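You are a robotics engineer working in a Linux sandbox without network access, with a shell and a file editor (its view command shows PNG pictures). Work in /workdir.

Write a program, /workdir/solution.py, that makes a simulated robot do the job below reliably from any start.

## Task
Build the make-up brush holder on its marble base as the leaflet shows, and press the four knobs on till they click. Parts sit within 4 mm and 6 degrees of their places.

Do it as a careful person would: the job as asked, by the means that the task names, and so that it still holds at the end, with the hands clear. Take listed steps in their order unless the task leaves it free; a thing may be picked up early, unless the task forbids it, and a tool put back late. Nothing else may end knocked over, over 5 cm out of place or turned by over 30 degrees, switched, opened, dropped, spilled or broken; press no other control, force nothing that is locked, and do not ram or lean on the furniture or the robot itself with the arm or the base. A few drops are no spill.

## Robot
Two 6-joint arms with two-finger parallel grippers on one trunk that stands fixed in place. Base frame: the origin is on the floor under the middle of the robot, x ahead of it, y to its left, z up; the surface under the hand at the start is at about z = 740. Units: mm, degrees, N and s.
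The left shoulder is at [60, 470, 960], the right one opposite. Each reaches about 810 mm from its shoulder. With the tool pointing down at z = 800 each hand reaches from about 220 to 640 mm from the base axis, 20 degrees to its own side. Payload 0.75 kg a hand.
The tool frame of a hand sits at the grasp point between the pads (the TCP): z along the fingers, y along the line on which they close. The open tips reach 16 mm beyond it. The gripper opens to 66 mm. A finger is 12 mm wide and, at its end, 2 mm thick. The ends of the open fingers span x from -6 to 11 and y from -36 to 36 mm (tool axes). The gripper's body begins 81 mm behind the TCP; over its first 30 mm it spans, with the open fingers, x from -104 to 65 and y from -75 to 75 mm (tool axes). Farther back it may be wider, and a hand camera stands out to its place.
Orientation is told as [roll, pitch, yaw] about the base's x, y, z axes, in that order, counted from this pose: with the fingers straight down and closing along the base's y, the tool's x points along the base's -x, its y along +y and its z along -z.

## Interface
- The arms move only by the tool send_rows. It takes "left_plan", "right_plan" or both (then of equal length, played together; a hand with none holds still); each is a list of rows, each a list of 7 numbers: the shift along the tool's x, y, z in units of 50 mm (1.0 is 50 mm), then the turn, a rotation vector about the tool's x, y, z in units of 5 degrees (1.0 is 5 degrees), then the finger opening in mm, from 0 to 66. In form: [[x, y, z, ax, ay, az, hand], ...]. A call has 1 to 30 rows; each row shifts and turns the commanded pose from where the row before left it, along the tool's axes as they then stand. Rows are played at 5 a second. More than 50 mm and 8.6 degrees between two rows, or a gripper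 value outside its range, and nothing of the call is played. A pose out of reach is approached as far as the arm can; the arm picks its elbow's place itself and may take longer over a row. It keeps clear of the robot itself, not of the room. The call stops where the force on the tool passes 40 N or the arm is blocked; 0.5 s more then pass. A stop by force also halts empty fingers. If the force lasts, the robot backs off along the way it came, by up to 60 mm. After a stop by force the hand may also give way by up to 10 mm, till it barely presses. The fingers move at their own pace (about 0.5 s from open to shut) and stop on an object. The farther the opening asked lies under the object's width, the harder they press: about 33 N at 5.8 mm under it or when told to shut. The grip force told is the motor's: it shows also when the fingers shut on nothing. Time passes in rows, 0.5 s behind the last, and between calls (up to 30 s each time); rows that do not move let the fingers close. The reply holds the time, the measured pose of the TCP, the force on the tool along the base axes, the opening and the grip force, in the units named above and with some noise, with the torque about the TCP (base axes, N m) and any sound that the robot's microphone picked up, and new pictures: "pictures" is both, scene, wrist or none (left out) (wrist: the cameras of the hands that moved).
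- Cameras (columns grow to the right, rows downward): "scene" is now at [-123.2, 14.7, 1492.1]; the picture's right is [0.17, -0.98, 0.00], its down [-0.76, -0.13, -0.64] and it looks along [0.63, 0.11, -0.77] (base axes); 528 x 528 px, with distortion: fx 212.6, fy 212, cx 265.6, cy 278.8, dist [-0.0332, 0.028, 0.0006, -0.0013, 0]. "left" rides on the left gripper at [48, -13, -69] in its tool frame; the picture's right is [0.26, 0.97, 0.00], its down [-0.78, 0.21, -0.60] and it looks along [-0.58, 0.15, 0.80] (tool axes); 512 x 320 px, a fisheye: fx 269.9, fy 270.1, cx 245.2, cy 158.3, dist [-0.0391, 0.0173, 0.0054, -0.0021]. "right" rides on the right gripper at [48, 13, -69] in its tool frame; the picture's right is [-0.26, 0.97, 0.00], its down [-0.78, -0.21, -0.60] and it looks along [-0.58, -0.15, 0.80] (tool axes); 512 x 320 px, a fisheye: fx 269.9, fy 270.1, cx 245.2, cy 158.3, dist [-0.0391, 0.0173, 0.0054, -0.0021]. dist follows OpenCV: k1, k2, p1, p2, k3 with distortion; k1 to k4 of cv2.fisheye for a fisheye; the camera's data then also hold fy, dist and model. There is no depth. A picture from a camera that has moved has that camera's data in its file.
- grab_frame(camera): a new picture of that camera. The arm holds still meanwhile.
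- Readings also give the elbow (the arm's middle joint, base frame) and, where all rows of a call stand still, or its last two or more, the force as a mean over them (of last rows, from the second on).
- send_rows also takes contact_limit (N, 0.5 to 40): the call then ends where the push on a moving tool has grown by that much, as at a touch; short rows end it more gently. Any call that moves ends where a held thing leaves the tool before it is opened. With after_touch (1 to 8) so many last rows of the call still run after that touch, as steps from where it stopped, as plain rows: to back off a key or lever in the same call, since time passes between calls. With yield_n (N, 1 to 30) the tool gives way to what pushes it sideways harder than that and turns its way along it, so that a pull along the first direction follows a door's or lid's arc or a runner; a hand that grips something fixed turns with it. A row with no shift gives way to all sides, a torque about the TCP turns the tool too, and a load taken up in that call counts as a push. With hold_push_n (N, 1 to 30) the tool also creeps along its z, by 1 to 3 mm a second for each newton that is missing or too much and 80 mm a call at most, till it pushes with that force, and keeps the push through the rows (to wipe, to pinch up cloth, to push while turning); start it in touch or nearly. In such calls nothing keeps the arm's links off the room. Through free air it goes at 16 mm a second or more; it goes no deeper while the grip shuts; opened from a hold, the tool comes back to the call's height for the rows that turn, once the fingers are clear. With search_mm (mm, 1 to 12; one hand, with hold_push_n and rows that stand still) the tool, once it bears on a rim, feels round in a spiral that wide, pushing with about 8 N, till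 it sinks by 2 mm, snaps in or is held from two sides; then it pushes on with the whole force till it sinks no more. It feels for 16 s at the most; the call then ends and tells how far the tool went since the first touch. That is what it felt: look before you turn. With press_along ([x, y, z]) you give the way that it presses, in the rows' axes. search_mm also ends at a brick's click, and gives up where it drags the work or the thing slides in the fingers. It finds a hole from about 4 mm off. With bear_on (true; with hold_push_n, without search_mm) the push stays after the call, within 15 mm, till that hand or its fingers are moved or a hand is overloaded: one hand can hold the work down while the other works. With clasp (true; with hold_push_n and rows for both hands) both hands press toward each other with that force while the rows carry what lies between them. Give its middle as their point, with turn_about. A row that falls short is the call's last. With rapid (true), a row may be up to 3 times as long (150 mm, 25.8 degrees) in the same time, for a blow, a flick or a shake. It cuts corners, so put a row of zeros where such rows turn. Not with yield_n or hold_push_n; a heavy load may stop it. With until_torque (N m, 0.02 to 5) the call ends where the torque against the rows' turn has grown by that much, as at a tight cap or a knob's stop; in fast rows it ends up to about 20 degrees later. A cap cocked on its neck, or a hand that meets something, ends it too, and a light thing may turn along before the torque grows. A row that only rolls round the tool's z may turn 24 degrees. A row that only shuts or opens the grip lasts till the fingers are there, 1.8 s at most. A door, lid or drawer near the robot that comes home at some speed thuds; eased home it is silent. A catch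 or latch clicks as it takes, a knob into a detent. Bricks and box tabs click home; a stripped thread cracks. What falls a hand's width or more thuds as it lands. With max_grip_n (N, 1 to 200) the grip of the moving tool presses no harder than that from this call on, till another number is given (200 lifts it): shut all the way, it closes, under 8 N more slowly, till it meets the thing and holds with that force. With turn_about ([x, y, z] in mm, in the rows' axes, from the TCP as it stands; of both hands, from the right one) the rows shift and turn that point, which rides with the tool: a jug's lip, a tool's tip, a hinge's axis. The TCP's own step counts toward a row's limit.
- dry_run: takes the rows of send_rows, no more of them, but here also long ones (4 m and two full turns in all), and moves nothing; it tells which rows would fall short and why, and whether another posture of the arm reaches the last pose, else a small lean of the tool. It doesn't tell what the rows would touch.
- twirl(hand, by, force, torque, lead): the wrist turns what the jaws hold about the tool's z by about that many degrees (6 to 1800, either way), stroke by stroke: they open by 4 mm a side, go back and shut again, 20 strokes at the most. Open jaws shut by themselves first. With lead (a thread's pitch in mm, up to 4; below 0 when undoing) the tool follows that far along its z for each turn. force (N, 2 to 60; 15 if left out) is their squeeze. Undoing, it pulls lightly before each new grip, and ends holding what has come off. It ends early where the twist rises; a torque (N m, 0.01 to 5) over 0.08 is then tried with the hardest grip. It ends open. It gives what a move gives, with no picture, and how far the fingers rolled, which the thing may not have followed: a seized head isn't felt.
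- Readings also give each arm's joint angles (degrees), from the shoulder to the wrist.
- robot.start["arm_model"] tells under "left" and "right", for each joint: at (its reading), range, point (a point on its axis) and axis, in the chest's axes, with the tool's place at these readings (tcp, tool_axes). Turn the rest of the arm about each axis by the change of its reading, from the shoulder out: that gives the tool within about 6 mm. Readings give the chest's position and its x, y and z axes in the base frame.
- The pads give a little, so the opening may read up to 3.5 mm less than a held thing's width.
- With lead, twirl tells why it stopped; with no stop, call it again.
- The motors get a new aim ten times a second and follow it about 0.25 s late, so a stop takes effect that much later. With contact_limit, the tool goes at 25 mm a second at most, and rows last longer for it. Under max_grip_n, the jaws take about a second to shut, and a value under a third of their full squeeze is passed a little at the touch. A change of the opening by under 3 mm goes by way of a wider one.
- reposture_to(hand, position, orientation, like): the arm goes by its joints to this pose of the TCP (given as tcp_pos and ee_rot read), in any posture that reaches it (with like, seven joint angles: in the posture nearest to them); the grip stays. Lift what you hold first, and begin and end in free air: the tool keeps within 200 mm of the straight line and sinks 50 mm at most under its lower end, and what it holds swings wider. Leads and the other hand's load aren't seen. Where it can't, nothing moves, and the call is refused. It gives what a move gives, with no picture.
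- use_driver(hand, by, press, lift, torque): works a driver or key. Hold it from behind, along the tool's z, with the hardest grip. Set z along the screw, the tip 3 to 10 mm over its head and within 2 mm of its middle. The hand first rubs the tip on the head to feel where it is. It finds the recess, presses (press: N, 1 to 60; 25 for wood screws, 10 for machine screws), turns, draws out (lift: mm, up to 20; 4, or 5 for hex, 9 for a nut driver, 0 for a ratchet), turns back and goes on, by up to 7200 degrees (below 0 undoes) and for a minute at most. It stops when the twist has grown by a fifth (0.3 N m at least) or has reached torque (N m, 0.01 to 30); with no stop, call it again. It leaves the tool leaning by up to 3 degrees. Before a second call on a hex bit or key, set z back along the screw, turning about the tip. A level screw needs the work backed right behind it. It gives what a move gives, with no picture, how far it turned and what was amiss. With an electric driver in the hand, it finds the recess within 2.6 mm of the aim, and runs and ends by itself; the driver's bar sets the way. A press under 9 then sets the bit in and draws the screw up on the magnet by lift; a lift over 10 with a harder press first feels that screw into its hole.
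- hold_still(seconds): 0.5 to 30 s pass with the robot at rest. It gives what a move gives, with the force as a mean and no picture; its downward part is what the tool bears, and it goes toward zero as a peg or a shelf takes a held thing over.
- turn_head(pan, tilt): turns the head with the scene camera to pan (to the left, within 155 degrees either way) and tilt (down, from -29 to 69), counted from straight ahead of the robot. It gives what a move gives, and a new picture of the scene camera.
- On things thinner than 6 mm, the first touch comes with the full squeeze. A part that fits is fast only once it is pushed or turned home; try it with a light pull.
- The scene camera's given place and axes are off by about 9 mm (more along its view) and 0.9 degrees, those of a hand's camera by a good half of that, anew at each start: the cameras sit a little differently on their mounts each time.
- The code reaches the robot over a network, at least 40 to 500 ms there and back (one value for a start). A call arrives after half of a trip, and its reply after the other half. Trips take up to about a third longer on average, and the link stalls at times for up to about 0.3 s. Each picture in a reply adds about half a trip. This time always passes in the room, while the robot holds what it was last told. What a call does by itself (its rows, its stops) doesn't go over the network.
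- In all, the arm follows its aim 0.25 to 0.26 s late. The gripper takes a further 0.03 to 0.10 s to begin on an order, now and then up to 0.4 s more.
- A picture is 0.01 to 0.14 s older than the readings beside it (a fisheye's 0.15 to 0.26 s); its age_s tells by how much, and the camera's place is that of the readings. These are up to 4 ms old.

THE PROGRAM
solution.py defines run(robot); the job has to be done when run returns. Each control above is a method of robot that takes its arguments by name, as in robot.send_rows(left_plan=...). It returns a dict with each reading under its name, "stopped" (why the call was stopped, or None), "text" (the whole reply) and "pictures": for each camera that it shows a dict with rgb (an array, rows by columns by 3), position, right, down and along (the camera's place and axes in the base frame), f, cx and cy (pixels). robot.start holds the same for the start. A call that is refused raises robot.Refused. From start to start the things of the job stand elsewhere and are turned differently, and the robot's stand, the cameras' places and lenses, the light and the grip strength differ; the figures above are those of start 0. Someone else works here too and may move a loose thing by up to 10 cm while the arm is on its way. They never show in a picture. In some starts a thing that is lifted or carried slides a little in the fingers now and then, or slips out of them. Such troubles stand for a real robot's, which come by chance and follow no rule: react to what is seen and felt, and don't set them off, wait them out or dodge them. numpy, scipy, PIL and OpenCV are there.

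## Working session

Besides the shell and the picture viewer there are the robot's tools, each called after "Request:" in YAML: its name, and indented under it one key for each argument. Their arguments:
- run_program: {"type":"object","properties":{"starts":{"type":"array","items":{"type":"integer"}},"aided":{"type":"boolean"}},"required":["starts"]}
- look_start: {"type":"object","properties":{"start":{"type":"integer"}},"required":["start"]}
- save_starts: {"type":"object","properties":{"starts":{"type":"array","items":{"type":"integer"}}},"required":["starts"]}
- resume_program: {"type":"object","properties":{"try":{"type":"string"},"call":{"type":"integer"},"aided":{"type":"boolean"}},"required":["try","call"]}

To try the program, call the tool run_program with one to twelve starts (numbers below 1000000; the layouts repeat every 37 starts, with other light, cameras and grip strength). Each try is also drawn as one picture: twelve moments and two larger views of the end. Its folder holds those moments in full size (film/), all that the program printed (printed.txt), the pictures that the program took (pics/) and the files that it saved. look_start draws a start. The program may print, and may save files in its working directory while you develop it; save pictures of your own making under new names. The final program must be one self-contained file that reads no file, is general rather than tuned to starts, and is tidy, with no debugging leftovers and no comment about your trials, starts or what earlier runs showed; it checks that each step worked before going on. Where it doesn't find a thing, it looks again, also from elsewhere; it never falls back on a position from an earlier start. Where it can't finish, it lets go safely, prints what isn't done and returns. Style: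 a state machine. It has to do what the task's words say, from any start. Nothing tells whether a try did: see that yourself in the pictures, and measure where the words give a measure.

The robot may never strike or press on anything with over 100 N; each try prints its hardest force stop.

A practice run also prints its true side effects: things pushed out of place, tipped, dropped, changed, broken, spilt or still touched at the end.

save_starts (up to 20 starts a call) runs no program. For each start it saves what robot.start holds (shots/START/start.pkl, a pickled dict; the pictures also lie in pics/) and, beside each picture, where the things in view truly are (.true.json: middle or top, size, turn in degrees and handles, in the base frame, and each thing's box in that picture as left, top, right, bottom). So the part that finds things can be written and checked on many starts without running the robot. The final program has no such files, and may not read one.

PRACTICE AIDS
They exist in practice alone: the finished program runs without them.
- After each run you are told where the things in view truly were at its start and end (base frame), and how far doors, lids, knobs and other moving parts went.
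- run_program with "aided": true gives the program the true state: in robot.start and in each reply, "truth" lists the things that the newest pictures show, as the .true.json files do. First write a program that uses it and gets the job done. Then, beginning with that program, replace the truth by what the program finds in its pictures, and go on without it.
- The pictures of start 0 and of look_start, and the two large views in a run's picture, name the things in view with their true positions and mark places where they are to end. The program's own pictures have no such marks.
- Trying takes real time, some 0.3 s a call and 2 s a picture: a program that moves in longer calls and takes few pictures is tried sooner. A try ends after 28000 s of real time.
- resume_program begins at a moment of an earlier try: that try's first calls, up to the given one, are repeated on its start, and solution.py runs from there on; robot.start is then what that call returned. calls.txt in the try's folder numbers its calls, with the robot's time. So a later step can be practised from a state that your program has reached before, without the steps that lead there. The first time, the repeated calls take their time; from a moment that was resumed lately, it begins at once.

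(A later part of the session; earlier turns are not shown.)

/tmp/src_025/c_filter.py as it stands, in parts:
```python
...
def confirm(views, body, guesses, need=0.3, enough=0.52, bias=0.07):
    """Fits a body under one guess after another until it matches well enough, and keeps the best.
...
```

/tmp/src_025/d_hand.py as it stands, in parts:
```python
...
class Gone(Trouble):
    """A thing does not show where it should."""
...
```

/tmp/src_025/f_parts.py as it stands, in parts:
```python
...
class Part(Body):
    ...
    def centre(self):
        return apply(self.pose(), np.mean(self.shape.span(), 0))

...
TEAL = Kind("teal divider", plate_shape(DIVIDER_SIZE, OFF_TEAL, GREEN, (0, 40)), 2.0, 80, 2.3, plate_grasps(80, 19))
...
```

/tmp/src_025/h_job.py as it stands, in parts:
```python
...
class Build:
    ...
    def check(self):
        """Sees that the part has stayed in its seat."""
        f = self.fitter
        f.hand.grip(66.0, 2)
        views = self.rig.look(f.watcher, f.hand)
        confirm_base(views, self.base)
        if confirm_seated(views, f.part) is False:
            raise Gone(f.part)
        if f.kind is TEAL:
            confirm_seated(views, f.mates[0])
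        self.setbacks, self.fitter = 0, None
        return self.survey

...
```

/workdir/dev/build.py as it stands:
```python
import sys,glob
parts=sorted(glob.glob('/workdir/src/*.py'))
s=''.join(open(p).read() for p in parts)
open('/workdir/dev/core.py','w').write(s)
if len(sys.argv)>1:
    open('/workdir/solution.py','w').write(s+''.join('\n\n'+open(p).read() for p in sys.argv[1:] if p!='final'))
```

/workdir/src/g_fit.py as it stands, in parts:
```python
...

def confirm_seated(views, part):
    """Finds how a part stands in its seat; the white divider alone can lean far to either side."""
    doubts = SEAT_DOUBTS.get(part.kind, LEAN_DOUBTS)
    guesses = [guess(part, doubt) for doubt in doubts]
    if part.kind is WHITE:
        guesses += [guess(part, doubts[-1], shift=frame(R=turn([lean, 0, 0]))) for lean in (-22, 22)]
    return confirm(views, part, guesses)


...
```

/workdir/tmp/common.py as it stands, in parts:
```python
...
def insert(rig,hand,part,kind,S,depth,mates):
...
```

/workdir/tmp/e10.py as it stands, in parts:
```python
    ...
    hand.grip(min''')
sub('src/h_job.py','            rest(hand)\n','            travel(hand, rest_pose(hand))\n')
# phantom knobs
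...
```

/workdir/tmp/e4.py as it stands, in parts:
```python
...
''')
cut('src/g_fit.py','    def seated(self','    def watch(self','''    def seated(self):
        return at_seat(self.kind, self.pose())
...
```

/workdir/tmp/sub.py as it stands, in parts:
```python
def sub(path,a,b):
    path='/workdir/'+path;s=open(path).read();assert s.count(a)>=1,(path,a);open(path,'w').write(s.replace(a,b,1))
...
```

```bash
cd /workdir && python - <<'E'
import sys;sys.path.insert(0,'tmp')
from sub import *
sub('src/g_fit.py','def confirm_seated(views, part):','def confirm_seated(views, part, need=0.3):')
sub('src/g_fit.py','    return confirm(views, part, guesses)\n','    return confirm(views, part, guesses, need)\n')
sub('src/h_job.py','''        if f.kind is TEAL:
            confirm_seated(views, f.mates[0])
''','''        if f.kind is TEAL and confirm_seated(views, f.mates[0], need=0.2) is False:
            self.part, self.last_seen = f.mates[0], f.mates[0].centre()
            raise Gone(self.part)
''')
E
cat src/d_hand.py src/e_plan.py src/f_parts.py
```

```text
# ---------------------------------------------------------------- the arms

class Trouble(Exception):
    """A step did not work."""


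class Gone(Trouble):
    """A thing does not show where it should."""

    def __init__(self, thing):
        super().__init__(f"the {thing.name} is not where it should be")
        self.thing = thing


class Toppled(Trouble):
    """A knob looks as if it did not stand on its foot."""


def between(A, B, step, angle):
    """Evenly spaced poses from A (left out) to B."""
    v = gap(A, B)
    count = int(max(1, np.ceil(norm(v[:3]) / step), np.ceil(norm(v[3:]) / angle)))
    return [nudged(A, v * k / count) for k in range(1, count + 1)]


class Hand:
    """One arm: its estimated true pose, and moves that allow for its sag and friction."""

    MOUNTS = {"left": frame([48, -13, -69], turn([-31.14, -23.97, 72.46])),
              "right": frame([48, 13, -69], turn([-25.67, -33.36, 100.8]))}
    MOUNT_SIGMAS = [2.7, 2.7, 7.0, 0.3, 0.35, 0.3]
    PLAY = [0.45, 0.45, 0.5, 0.12, 0.12, 0.08]
    STIFFNESS = np.array([50, 265, 227, 10, 37, 10]) * RAD

    def __init__(self, rig, side):
        self.rig, self.side, self.sign = rig, side, 1 if side == "left" else -1
        shoulder = np.array(rig.robot.start["chest position"]) + (60, 470 * self.sign, 0)
        self.chain = Chain(rig.belief, shoulder)
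        self.tool, self.camera = Body(rig.belief, "tool"), Body(rig.belief, "camera")
        self.tool.put(self.chain, np.eye(4), self.PLAY)
        self.camera.put(self.tool, self.MOUNTS[side], self.MOUNT_SIGMAS)
        self.reading = self.aim = read_pose(rig.robot.start, side)
        self.opening, self.load, self.fell_short, self.calibrated = 66.0, None, False, False
        self.read(rig.robot.start)

    def read(self, reply):
        reading = read_pose(reply, self.side)
        moved = gap(self.reading, reading)
        self.tool.fade(np.exp(-norm(moved[:3]) / 150 - norm(moved[3:]) / 30 - 0.002), self.PLAY)
        self.reading, self.chain.q = reading, self.chain.solve(reading)
        self.width, self.force = reply[self.side + "_width"], np.array(reply[self.side + "_ft_force"])

    def pose(self):
        return self.tool.pose()

    def angles(self, T):
        """What the joints read when the tool truly stands at T."""
        q = self.chain.solve(T @ inverse(self.tool.local))
        return q - self.chain.error(q)

    def aim_for(self, q, step, push):
        """The command that brings the joints, by the given step, to q and pushes there with a force."""
        loads = self.chain.loads(q)
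        sag = np.array([0, 0.15 * loads[0], 0.1 * loads[1], 0, 0, 0])
        friction = np.array([0.08, 0.11 * abs(loads[0]), 0.45, 0.12, 0.15, 0.18])
        torque = push @ self.chain.jacobian(q, self.chain.forward(q)[:3, 3])[:3] / RAD / 1000
        strain = torque / self.STIFFNESS
        return self.chain.forward(q - sag + np.tanh((step + strain) / 0.08) * friction + strain)

    def rows_to(self, aim):
        rows = []
        for T in between(self.aim, aim, 45.0, 8.0):
            v = gap(self.aim, T).reshape(2, 3) @ self.aim[:3, :3]
            rows.append([*(v[0] / 50).tolist(), *(v[1] / 5).tolist(), float(self.opening)])
            self.aim = T
        return rows

    def send(self, rows, **options):
        for first in range(0, len(rows), 30):
            plan = {self.side + "_plan": rows[first:first + 30]}
            reply = self.rig.call("send_rows", pictures="none", **plan, **options)
            if reply["stopped"]:
                self.aim = self.reading
                raise Trouble(f"the {self.side} arm was stopped: {reply['stopped']}")
            self.fell_short |= "out of reach" in reply["text"]
            if self.load and not self.holds(self.load.kind):
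                raise Trouble(f"the {self.load.name} slipped")

    def holds(self, kind):
        return abs(self.width - kind.width) < (1.2 if kind.width < 5 else 2.5)

    def rows_for(self, angles, push):
        rows, last = [], self.chain.q
        for q, force in zip(angles, np.broadcast_to(push, (len(angles), 3))):
            rows += self.rows_to(self.aim_for(q, q - last, force))
            last = q
        return rows

    def can_play(self, angles):
        """Asks the robot whether the way is clear of its own body."""
        aim = self.aim
        rows = self.rows_for(angles[::-1][::1 + len(angles) // 14][::-1], np.zeros(3))
        self.aim = aim
        return "every row is in reach" in self.rig.robot.dry_run(**{self.side + "_plan": rows[:30]})["text"]

    def play(self, angles, push=(0, 0, 0), free=True):
        """Takes the joints through the given readings, one a row; in free air it learns from the miss."""
        self.fell_short = False
        self.send(self.rows_for(angles, push))
        miss = self.chain.q - angles[-1]
        if self.fell_short:
            self.aim = self.aim_for(self.chain.q, np.zeros(6), np.zeros(3))
        elif free:
            gain = np.clip(abs(miss).max() / 1.5, 0.35, 0.9)
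            self.aim = self.chain.forward(self.chain.solve(self.aim) + gain * miss)

    def glide(self, *poses, step=15.0, **options):
        """Moves in straight lines through true poses."""
        path = [self.pose()]
        for T in poses:
            path += between(path[-1], T, step, step / 3)
        self.play([self.angles(T) for T in path[1:]], **options)

    def settle(self, goal, tip=(0, 0, 0), slack=(0.7, 1.5), tries=6):
        """Corrects until a point of the tool is at its place, sideways and in height."""
        for _ in range(tries):
            miss = apply(goal, tip) - apply(self.pose(), tip)
            if norm(miss[:2]) < slack[0] and abs(miss[2]) < slack[1] and norm(gap(self.pose(), goal)[3:]) < 0.7:
                return
            self.glide(goal)

    def grip(self, opening, rows=2):
        self.opening = opening
        self.send([[0.0] * 6 + [float(opening)]] * rows)

    def jump(self, T):
        """Goes to a pose in free air by the robot's own planner, which also fixes the command."""
        angles = Rotation.from_matrix(T[:3, :3] @ DOWN).as_euler("xyz", degrees=True)
        self.rig.call("reposture_to", hand=self.side, position=T[:3, 3].tolist(), orientation=angles.tolist())
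        self.aim = T


class Rig:
    """The robot with its cameras, and the things that it knows of."""

    def __init__(self, robot):
        self.robot, self.belief, self.things, self.sounds, self.woods = robot, Belief(), [], "", {}
        self.left, self.right = self.hands = Hand(self, "left"), Hand(self, "right")
        self.stands = [Body(self.belief, "stand") for _ in range(3)]
        self.add("deck", DECK).put(None, np.eye(4), np.zeros(6))

    def call(self, name, **arguments):
        reply = getattr(self.robot, name)(**arguments)
        for hand in self.hands:
            hand.read(reply)
        self.sounds += f" {reply.get('heard') or ''}"
        return reply

    def other(self, hand):
        return self.right if hand is self.left else self.left

    def add(self, name, shape):
        self.things.append(Body(self.belief, name, shape))
        return self.things[-1]

    def obstacles(self, *but):
        return [thing for thing in self.things if thing.found() and thing not in but]

    def hulls(self, viewer=None, fingers=True):
        hulls = []
        for hand in self.hands:
            own = hand is viewer
            pieces = list(BODY_HULLS[:3] if own else BODY_HULLS)
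            pieces += finger_hulls(hand.width) if fingers or not own else []
            hulls += [apply(hand.pose(), piece) for piece in pieces]
        return hulls

    def pictures(self, *hands):
        plans = {hand.side + "_plan": [[0.0] * 6 + [float(hand.opening)]] for hand in hands}
        pictures = self.call("send_rows", pictures="wrist", **plans)["pictures"]
        return [pictures[hand.side] for hand in hands]

    def look(self, *hands):
        """The views from the hands' cameras, taken at rest."""
        return [View(pic, hand.camera, self.obstacles(), self.hulls(hand)) for hand, pic in zip(hands, self.pictures(*hands))]

    def shoot(self, hand, stand):
        """The colours of a view whose camera stays behind on a stand when the hand moves on."""
        shot = Colours(self.look(hand)[0], self.woods)
        stand.put(hand.camera, np.eye(4), np.zeros(6))
        stand.join(None)
        shot.view.camera = stand
        return shot

    def calibrate(self, hand):
        """Finds how the camera sits on its mount from the outline of the fingers at three openings."""
        shots, results = [], []
        for opening in (34.0, 50.0, 66.0):
            hand.grip(opening, 3)
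            view = View(*self.pictures(hand), hand.camera, [], self.hulls(hand, fingers=False))
            shots.append((view, fingers_shape(hand.width)))
        start = self.belief.save()
        for first, shift in itertools.product(range(len(shots)), (0, -9, 9)):
            self.belief.restore(start)
            hand.camera.local = hand.camera.local @ raised(shift)
            for view, hand.tool.shape in shots[first:] + shots[:first]:
                view.fit([hand.tool])
            results.append((np.mean([view.support for view, _ in shots]) - abs(shift) / 900, self.belief.save()))
        support, best = max(results, key=lambda result: result[0])
        hand.calibrated = support > 0.72
        self.belief.restore(best if hand.calibrated else start)
        hand.camera.loosen([0.2, 0.2, 0.2, 0, 0, 0])


# ---------------------------------------------------------------- finding room for the arms

def cloud_of(hulls, spacing):
    """Points spread over the edges and diagonals of convex pieces."""
    points = [np.linspace(a, b, int(norm(b - a) / spacing) + 2)
              for hull in map(np.array, hulls) for k, a in enumerate(hull) for b in hull[:k]]
    points = np.concatenate(points)
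    return points[np.unique(np.round(points / (0.7 * spacing)), axis=0, return_index=True)[1]]


BODY_CLOUD = cloud_of(BODY_HULLS, 22.0)
FINGER_CLOUD = np.r_[cloud_of(FINGER_HULLS[:1], 7.0), cloud_of(FINGER_HULLS[1:], 16.0)]


def hand_cloud(width):
    finger = FINGER_CLOUD + (0, width / 2, 0)
    return np.r_[finger, finger * (1, -1, 1), BODY_CLOUD]


def clearance(points, things, enough=40.0):
    """The least distance from the points to the things."""
    least = enough
    for thing in things:
        T, boxes = thing.pose(), np.array(thing.shape.boxes, float)
        span = apply(T, corners_of(*thing.shape.span()))
        near = points[((points > span.min(0) - least) & (points < span.max(0) + least)).all(1)]
        if len(near):
            P = apply(inverse(T), near)
            outside = np.maximum(boxes[:, None, 0] - P, P - boxes[:, None, 1])
            depth = np.minimum(outside.max(-1), 0)
            least = min(least, (np.linalg.norm(np.maximum(outside, 0), axis=-1) + depth).min())
    return least


def arm_spheres(hand, T):
    """Centres and radii of balls that hold the forearm and the hand."""
    _, joints, _ = hand.chain.walk(hand.chain.solve(T))
    on_hand = np.array([(0, 0, -160, 42), (0, 0, -110, 45), (0, -50, -95, 36), (0, 50, -95, 36), (-72, 0, -108, 48),
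                        (45, 0, -78, 38), (0, -30, -50, 38), (0, 30, -50, 38), (0, -22, -5, 26), (0, 22, -5, 26)])
    forearm = np.c_[np.linspace(joints[2], joints[3], 7), np.full(7, 50.0)]
    return np.r_[forearm, np.c_[apply(T, on_hand[:, :3]), on_hand[:, 3]]]


def arm_gap(first, second):
    apart = np.linalg.norm(first[:, None, :3] - second[None, :, :3], axis=-1)
    return (apart - first[:, None, 3] - second[None, :, 3]).min()


def ease(hand, T):
    """How many degrees the arm has to spare at this pose; below 0 it is out of reach."""
    q = hand.angles(T)
    return min((q - hand.chain.LOWEST).min(), (hand.chain.HIGHEST - q).min())


def room(hand, T, width, things, load=None):
    """The clearance that the hand, and its load, have at this pose."""
    points = hand_cloud(width)
    if load is not None:
        points = np.r_[points, apply(load.local, load.shape.cloud())]
    points = apply(T, points)
    return min(clearance(points, things), points[:, 2].min() - TABLE_Z + 4)


# Rise, pull towards the shoulder, and the share of the way at each end that does nothing else.
DETOURS = ((0, 0, 0), (40, 0, 0), (40, 0, 0.2), (40, 50, 0), (90, 0, 0), (90, 0, 0.25), (90, 50, 0), (130, 0, 0.25),
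           (90, 110, 0), (150, 60, 0), (150, 30, 0.25), (150, 130, 0), (180, 70, 0.25), (220, 160, 0), (230, 110, 0.25))


def route(hand, goal):
    """Joint readings that lead to a true pose, over or round what is in the way; None if there are none."""
    rig, chain = hand.rig, hand.chain
    other, things = rig.other(hand), rig.obstacles(hand.load)
    spheres = arm_spheres(other, other.pose())
    start, end = chain.q, hand.angles(goal)
    count = max(2, norm(gap(hand.pose(), goal)[:3]) / 22, abs(end - start).max() / 6)

    def margin(T):
        return min(room(hand, T, hand.width, things, hand.load), arm_gap(arm_spheres(hand, T), spheres))

    ends = [(T, min(margin(T) - 1, 10)) for T in (hand.pose(), goal)]

    def safe(q, enough):
        T = chain.forward(q + chain.error(q))
        wanted = min(least + 0.25 * norm(gap(E, T) * (1, 1, 0, 2, 2, 2)) for E, least in ends)
        return q[2] > min(22, start[2] - 1) and q[4] > min(8, start[4] - 1) and margin(T) > min(wanted, enough)

    for enough, (rise, pull, wait) in itertools.product((22, 11), DETOURS):
        path = []
        for t in np.linspace(0, 1, int(count / (1 - wait) + norm([rise, pull]) / 14) + 1)[1:]:
            s = np.clip((t - wait) / (1 - 2 * wait), 0, 1)
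            T = chain.forward(start + (3 - 2 * s) * s * s * (end - start))
            inward = unit((chain.shoulder - T[:3, 3]) * (1, 1, 0))
            height = min(1, min(t, 1 - t) / (wait or 0.25))
            path.append(chain.solve(shifted(T, height * rise * UP + height ** 3 * pull * inward)))
            if not safe(path[-1], enough):
                break
        else:
            if hand.can_play(path):
                return path
    return None


def rest_pose(hand):
    return frame(hand.chain.shoulder + (240, -130 * hand.sign, 60), hand_axes(-15 * hand.sign))


def give_way(hand):
    """Draws an empty hand back to its own side. False if it cannot go, or is there already."""
    out = hand.load is None and norm(hand.pose()[:2, 3] - hand.chain.shoulder[:2]) > 300
    path = out and route(hand, rest_pose(hand))
    if path:
        hand.play(path)
    return bool(path)


def travel(hand, goal):
    """Takes the hand through free air to a true pose; the other arm gives way if it has to."""
    path = route(hand, goal) or give_way(hand.rig.other(hand)) and route(hand, goal)
    if not path:
        raise Trouble(f"no free way for the {hand.side} arm")
    hand.play(path)


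def sight_pose(hand, target, heading, tilt, distance, off_axis=42.0):
    """The tool's pose from which its camera sees the target between the open fingers."""
    R, eye = hand_axes(heading, tilt), hand.camera.local[:3, 3]
    line = unit(np.array([-np.sin(off_axis * RAD), -eye[1] / 110, np.cos(off_axis * RAD)]))
    return frame(target - R @ (eye + distance * line), R)


def lookouts(hand, points, distance, pitch, avoid=(), merit=None):
    """Poses from which the hand's camera sees the points, clear of the other arm's poses; best first."""
    rig, target = hand.rig, np.mean(points, 0)
    other, things = rig.other(hand), rig.obstacles(hand.load)
    taken = [arm_spheres(other, T) for T in (other.pose(), *avoid)]
    outward, options = bearing(target - hand.chain.shoulder), []
    for swing in range(-105, 106, 15):
        for steeper in (-10, 0, 10, 20, 32):
            for farther in (0, 30, 70, 120, 200):
                view = 90 - pitch - steeper
                off_axis = min(42.0, max(view + 5, 25))
                T = sight_pose(hand, target, outward + swing, view - off_axis, distance + farther, off_axis)
                eye = (T @ hand.camera.local)[:3, 3]
                score = -abs(steeper) / 20 - farther / 50 - abs(swing) / 200 + (merit(eye) if merit else 0)
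                options.append((norm(gap(hand.pose(), T)[:3]) / 400 - score, len(options), T, eye))
    heapq.heapify(options)
    while options:
        cost, index, T, eye = heapq.heappop(options)
        if eye is None:
            if min(arm_gap(arm_spheres(hand, T), spheres) for spheres in taken) > 25:
                if room(hand, T, 66.0, things, hand.load) > 25:
                    yield T
        elif ease(hand, T) > 3:
            heapq.heappush(options, (cost + 4 * blocked(eye, points, things).mean(), index, T, None))


def go_look(hand, points, distance, pitch, avoid=(), merit=None):
    """Takes the hand, wide open, to where it sees the points."""
    for T in itertools.islice(lookouts(hand, np.reshape(points, (-1, 3)), distance, pitch, avoid, merit), 0, 12, 2):
        if norm(gap(hand.pose(), T)[:3]) < 8 and norm(gap(hand.pose(), T)[3:]) < 3:
            return
        path = route(hand, T)
        if path:
            hand.opening = 66.0
            hand.play(path)
            return
    if not give_way(hand.rig.other(hand)):
        raise Trouble(f"no place from which the {hand.side} hand can look")
    go_look(hand, points, distance, pitch, avoid, merit)


def make_way(hand, *poses):
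    """Draws the other hand back if its arm is too near to these poses."""
    other = hand.rig.other(hand)
    if min(arm_gap(arm_spheres(hand, T), arm_spheres(other, other.pose())) for T in poses) < 25:
        travel(other, rest_pose(other))


def backed(T, distance):
    return T @ raised(-distance)


def let_go(hand, distance=45.0):
    """Takes the strain off the arm, opens the fingers a little and draws them back."""
    hand.load = None
    with contextlib.suppress(Trouble):
        hand.glide(hand.pose(), free=False)
    hand.grip(min(66.0, max(hand.opening, hand.width + 12)))
    hand.glide(backed(hand.pose(), distance), step=7, free=False)


# ---------------------------------------------------------------- the parts and how they are held

QUARTERS = (0, 90, 180, 270)
TILTS = (0, 15, 25, 32, 39, 46)
STEEP_TILTS = (-75, -60, -53, 46, 53, 60, 75, 90)  # for parts that lie on their sides
FLAT_TILTS = (-135, -120, -105, -90, 105, 120, 135)  # for those that can only be moved to a better place
POST_TOP = POST_BODY - SOCKET_DEPTH
PIN_LENGTH = POST_HEIGHT - POST_BODY
KNOB_DOUBT = np.array([4, 4, 0.6, 0, 0, 8])


class Kind:
    """A sort of part.

    width is what the fingers read on it, entry the length of its way into the seat and slack how
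    high it may stand there. Grasps are pairs of a cost and the tool's pose in the part's frame.
    """

    def __init__(self, name, shape, width, entry, slack, grasps):
        self.name, self.shape, self.width, self.entry, self.slack = name, shape, width, entry, slack
        self.opening = 22.0 if width < 5 else 32.0
        self.grasps = sorted(grasps, key=lambda option: option[0])


class Part(Body):
    def __init__(self, rig, kind):
        super().__init__(rig.belief, kind.name, kind.shape)
        self.kind, self.seat, self.origin, self.studied = kind, None, None, False
        rig.things.append(self)

    def centre(self):
        return apply(self.pose(), np.mean(self.shape.span(), 0))

    def go_back(self):
        """Is taken to be where it was picked up."""
        self.put(*self.origin, [0.6, 0.6, 0.3, 1.0, 1.0, 1.0])


def pinch(point, heading, tilt, pad=(4, 0, 16)):
    """The tool's pose with a point of its pads, by default the tip, at the given point."""
    return frame(point, hand_axes(heading, tilt)) @ frame(-np.array(pad))


def plate_grasps(height, offset):
    return [(0.2 * abs(tilt), frame(yaw=yaw) @ pinch((-offset, 0, height - 19), 0, tilt))
            for yaw in (0, 180) for tilt in (0, -12, 12, -24, 24)]


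POST_GRASPS = [(0.15 * tilt + 0.05 * (z - 70), pinch((0, 0, z), yaw, tilt, (3, 0, 7)))
               for yaw in QUARTERS for tilt in TILTS for z in (70, 82)]
POST_GRASPS += [(0.2 * abs(tilt) + 2, pinch((0, 0, z), yaw, tilt, (3, 0, 11.5)))
                for yaw in QUARTERS for tilt in STEEP_TILTS + FLAT_TILTS for z in (52, 66, 80)]
FRAME_GRASPS = [(0.15 * tilt, frame(yaw=yaw) @ pinch((0, 45.5 * side, -3), 0, tilt, (5, 0, 16)))
                for yaw in QUARTERS for side in (-1, 1) for tilt in TILTS]
KNOB_GRASPS = [(0.15 * tilt, pinch((0, 0, 3.5 + tilt / 30), yaw, tilt, (3, 0, 15)))
               for yaw in range(0, 360, 20) for tilt in TILTS]
KNOB_GRASPS += [(0.2 * abs(tilt) + 2, pinch((0, 0, 6.5), yaw, tilt, (3, 0, 12.5)))
                for yaw in range(0, 360, 20) for tilt in STEEP_TILTS + FLAT_TILTS]
KNOB_GRASPS += [(28, frame((0, 0, 8.5), hand_axes(yaw, 90) @ turn([0, 0, roll])) @ frame((-3, 0, -12.5)))
                for yaw in range(0, 360, 10) for roll in (-90, 90)]
BASE_GRASPS = [(0.3 * tilt, frame(yaw=yaw) @ pinch((56.1, y, -6), heading, tilt))
               for yaw in QUARTERS for y in (-PITCH, PITCH) for heading in (-90, 90) for tilt in (0, 12, 24)]

BASE = Kind("marble base", base_shape(), 7.4, 0, 0, BASE_GRASPS)
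WHITE = Kind("white divider", plate_shape(DIVIDER_SIZE, OFF_WHITE, GREY, (40, 80)), 2.0, 4, 2.3, plate_grasps(80, 19))
TEAL = Kind("teal divider", plate_shape(DIVIDER_SIZE, OFF_TEAL, GREEN, (0, 40)), 2.0, 80, 2.3, plate_grasps(80, 19))
POST = Kind("post", post_shape(), 15.2, SOCKET_DEPTH, 4.0, POST_GRASPS)
PANE = Kind("pink pane", plate_shape(PANE_SIZE, OFF_PINK, PINK), 2.0, 100, 4.0, plate_grasps(83, 18))
FRAME = Kind("top frame", frame_shape(), 16.4, PIN_LENGTH, 3.5, FRAME_GRASPS)
KNOB = Kind("knob", knob_shape(), 16.6, 10, 3.5, KNOB_GRASPS)


def lying(part, floor, heading):
    """The pose of a post or knob that lies with its middle over a point of the floor, its head along heading."""
    half = KNOB_RADIUS if part.kind is KNOB else POST_HALF
    return frame(floor + half * UP, yaw=heading) @ frame(R=turn([0, 90, 0])) @ frame(-np.mean(part.shape.span(), 0))


def grips(hand, part):
    """The grasps with which the hand can take the part: cost, degrees to spare, clearance and grasp."""
    things = hand.rig.obstacles(part)
    for cost, grasp in part.kind.grasps:
        G = part.pose() @ grasp
        if G[2, 2] < -0.5 and abs(G[2, 1]) < 0.6:
            spare = min(ease(hand, G), ease(hand, shifted(G, 60 * UP)) + 5, 18)
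            free = spare > 0 and min(6, *(room(hand, backed(G, back), part.kind.opening, things) for back in (0, 25, 50)))
            if spare > 0 and free > -0.5:
                yield cost + 15 * abs(G[2, 1]), spare, free, grasp


def plan_move(hand, part, seats, options=None):
    """The best score, grasp and number of a seat (a world pose) for taking the part to one of the seats."""
    kind, things, best = part.kind, hand.rig.obstacles(part), (-np.inf, None, None)
    for cost, spare, free, grasp in grips(hand, part) if options is None else options:
        if lean_of(part.pose()) < 5 and 17 - cost < best[0]:
            break
        for index, seat in enumerate(seats if 0.6 * spare + free - cost > best[0] else []):
            X = seat @ grasp
            both = min(spare, ease(hand, X), ease(hand, shifted(X, (kind.entry + 12) * UP)) + 3)
            score = 0.6 * both - cost - abs(hand.angles(X)[5]) / 60
            if both > 0 and score + free > best[0]:
                least = min(free, room(hand, X, kind.width + 10, things))
                if least > -0.5 and score + least > best[0]:
                    best = score + least, grasp, index
    return best


def stages(part, spot):
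    """The ways in which the part can be left on a spot of the table, each as a list of like poses."""
    if part.kind is KNOB:
        yield [frame(spot, yaw=yaw) for yaw in range(0, 360, 40)]
    if part.kind is POST or part.kind is KNOB and lean_of(part.pose()) > 45:
        for heading in range(0, 360, 30):
            yield [lying(part, spot, heading) @ frame(yaw=yaw) for yaw in QUARTERS]
    if part.kind is FRAME:
        yield [frame(spot, yaw=yaw) for yaw in range(0, 360, 30)]


def sight(hand, part, doubt):
    """Checks with the hand's camera that the part is still there, and finds just where."""
    view, = hand.rig.look(hand)
    if part.kind is KNOB:
        guesses, bias = [guess(part, KNOB_DOUBT, frame(part.centre()))], 0.1 if part.studied else -0.05
        number = confirm([view], part, guesses + knob_guesses(part), enough=0.72, bias=bias)
    else:
        guesses = [guess(part, k * np.array([1, 1, 0.3, 0.5, 0.5, 0.6]), frame(part.centre())) for k in (doubt, 4)]
        number = confirm([view], part, guesses, need=0.64 if part.kind is BASE else 0.3)
    if not number or Colours(view, hand.rig.woods).shows(part) is False:
        raise Gone(part)
    if number > len(guesses):
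        raise Toppled(f"the {part.name} may lie on its side")


def knob_guesses(knob):
    """Guesses that a knob stands, or lies in one of the directions in which it is not thought to."""
    middle, now = knob.centre(), knob.pose()
    floor = middle - (8.0 if lean_of(now) < 45 else KNOB_RADIUS) * UP
    poses = [frame(floor)] + [lying(knob, floor, heading) for heading in range(0, 360, 30)]
    return [guess(knob, KNOB_DOUBT, frame(middle), inverse(now) @ T) for T in poses if T[:3, 2] @ now[:3, 2] < 0.9]


def reach_for(hand, part, grasp, opening, near):
    """Brings the open fingers round the part, with a look from afar and one from near."""
    make_way(hand, part.pose() @ grasp, backed(part.pose() @ grasp, 60))
    hand.opening = opening + 14
    travel(hand, backed(part.pose() @ grasp, 60))
    sight(hand, part, 1.0)
    hand.opening = opening
    hand.glide(backed(part.pose() @ grasp, near))
    sight(hand, part, 0.3)
    hand.settle(backed(part.pose() @ grasp, near), slack=(near / 15, 2.5))
    hand.glide(part.pose() @ grasp, step=near / 4)


def close_on(hand, part):
    hand.grip(0, 3)
    if not hand.holds(part.kind):
        raise Trouble(f"the fingers missed the {part.name}")
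    hand.load = part


def pick(hand, part, grasp):
    """Takes the part and lifts it clear."""
    reach_for(hand, part, grasp, part.kind.opening, 28)
    hand.settle(part.pose() @ grasp, slack=(1.2, 1.5), tries=2)
    close_on(hand, part)
    offset = twist_of(inverse(hand.pose()) @ part.pose() @ grasp) * (1, 0, 1, 0, part.kind is not KNOB, 0)
    part.origin = part.parent, part.local
    part.put(hand.tool, twist(offset) @ inverse(grasp), np.zeros(6))
    part.loosen([0.8, 0.25, 0.8, 0.6, 1.5, 0.6], about=hand.pose())
    start = hand.pose()
    hand.play([hand.angles(shifted(start, z * UP)) for z in (3, 7, 12, 18, 26, 36, 45)], free=False)


def set_down(hand, T):
    """Lowers the load to a pose and leaves it there."""
    part = hand.load
    above = shifted(T, 25 * UP) @ inverse(part.local)
    make_way(hand, above, T @ inverse(part.local))
    travel(hand, above)
    hand.settle(above)
    hand.glide(shifted(T, -2.5 * UP) @ inverse(part.local), step=4, free=False)
    part.put(None, shifted(T, (part.place() - T[:3, 3]) * (1, 1, 0)), np.zeros(6))
    part.loosen([2, 2, 0.5, 0.1, 0.1, 1], frame(part.place()))
    let_go(hand)
```

```bash
cd /workdir && python dev/build.py tmp/dbg.py && cd /tmp && python -c "
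import sys;sys.path.insert(0,'/workdir');import solution;print('ok')" && cp -r /workdir/src /tmp/src_026
```

```text
ok
```

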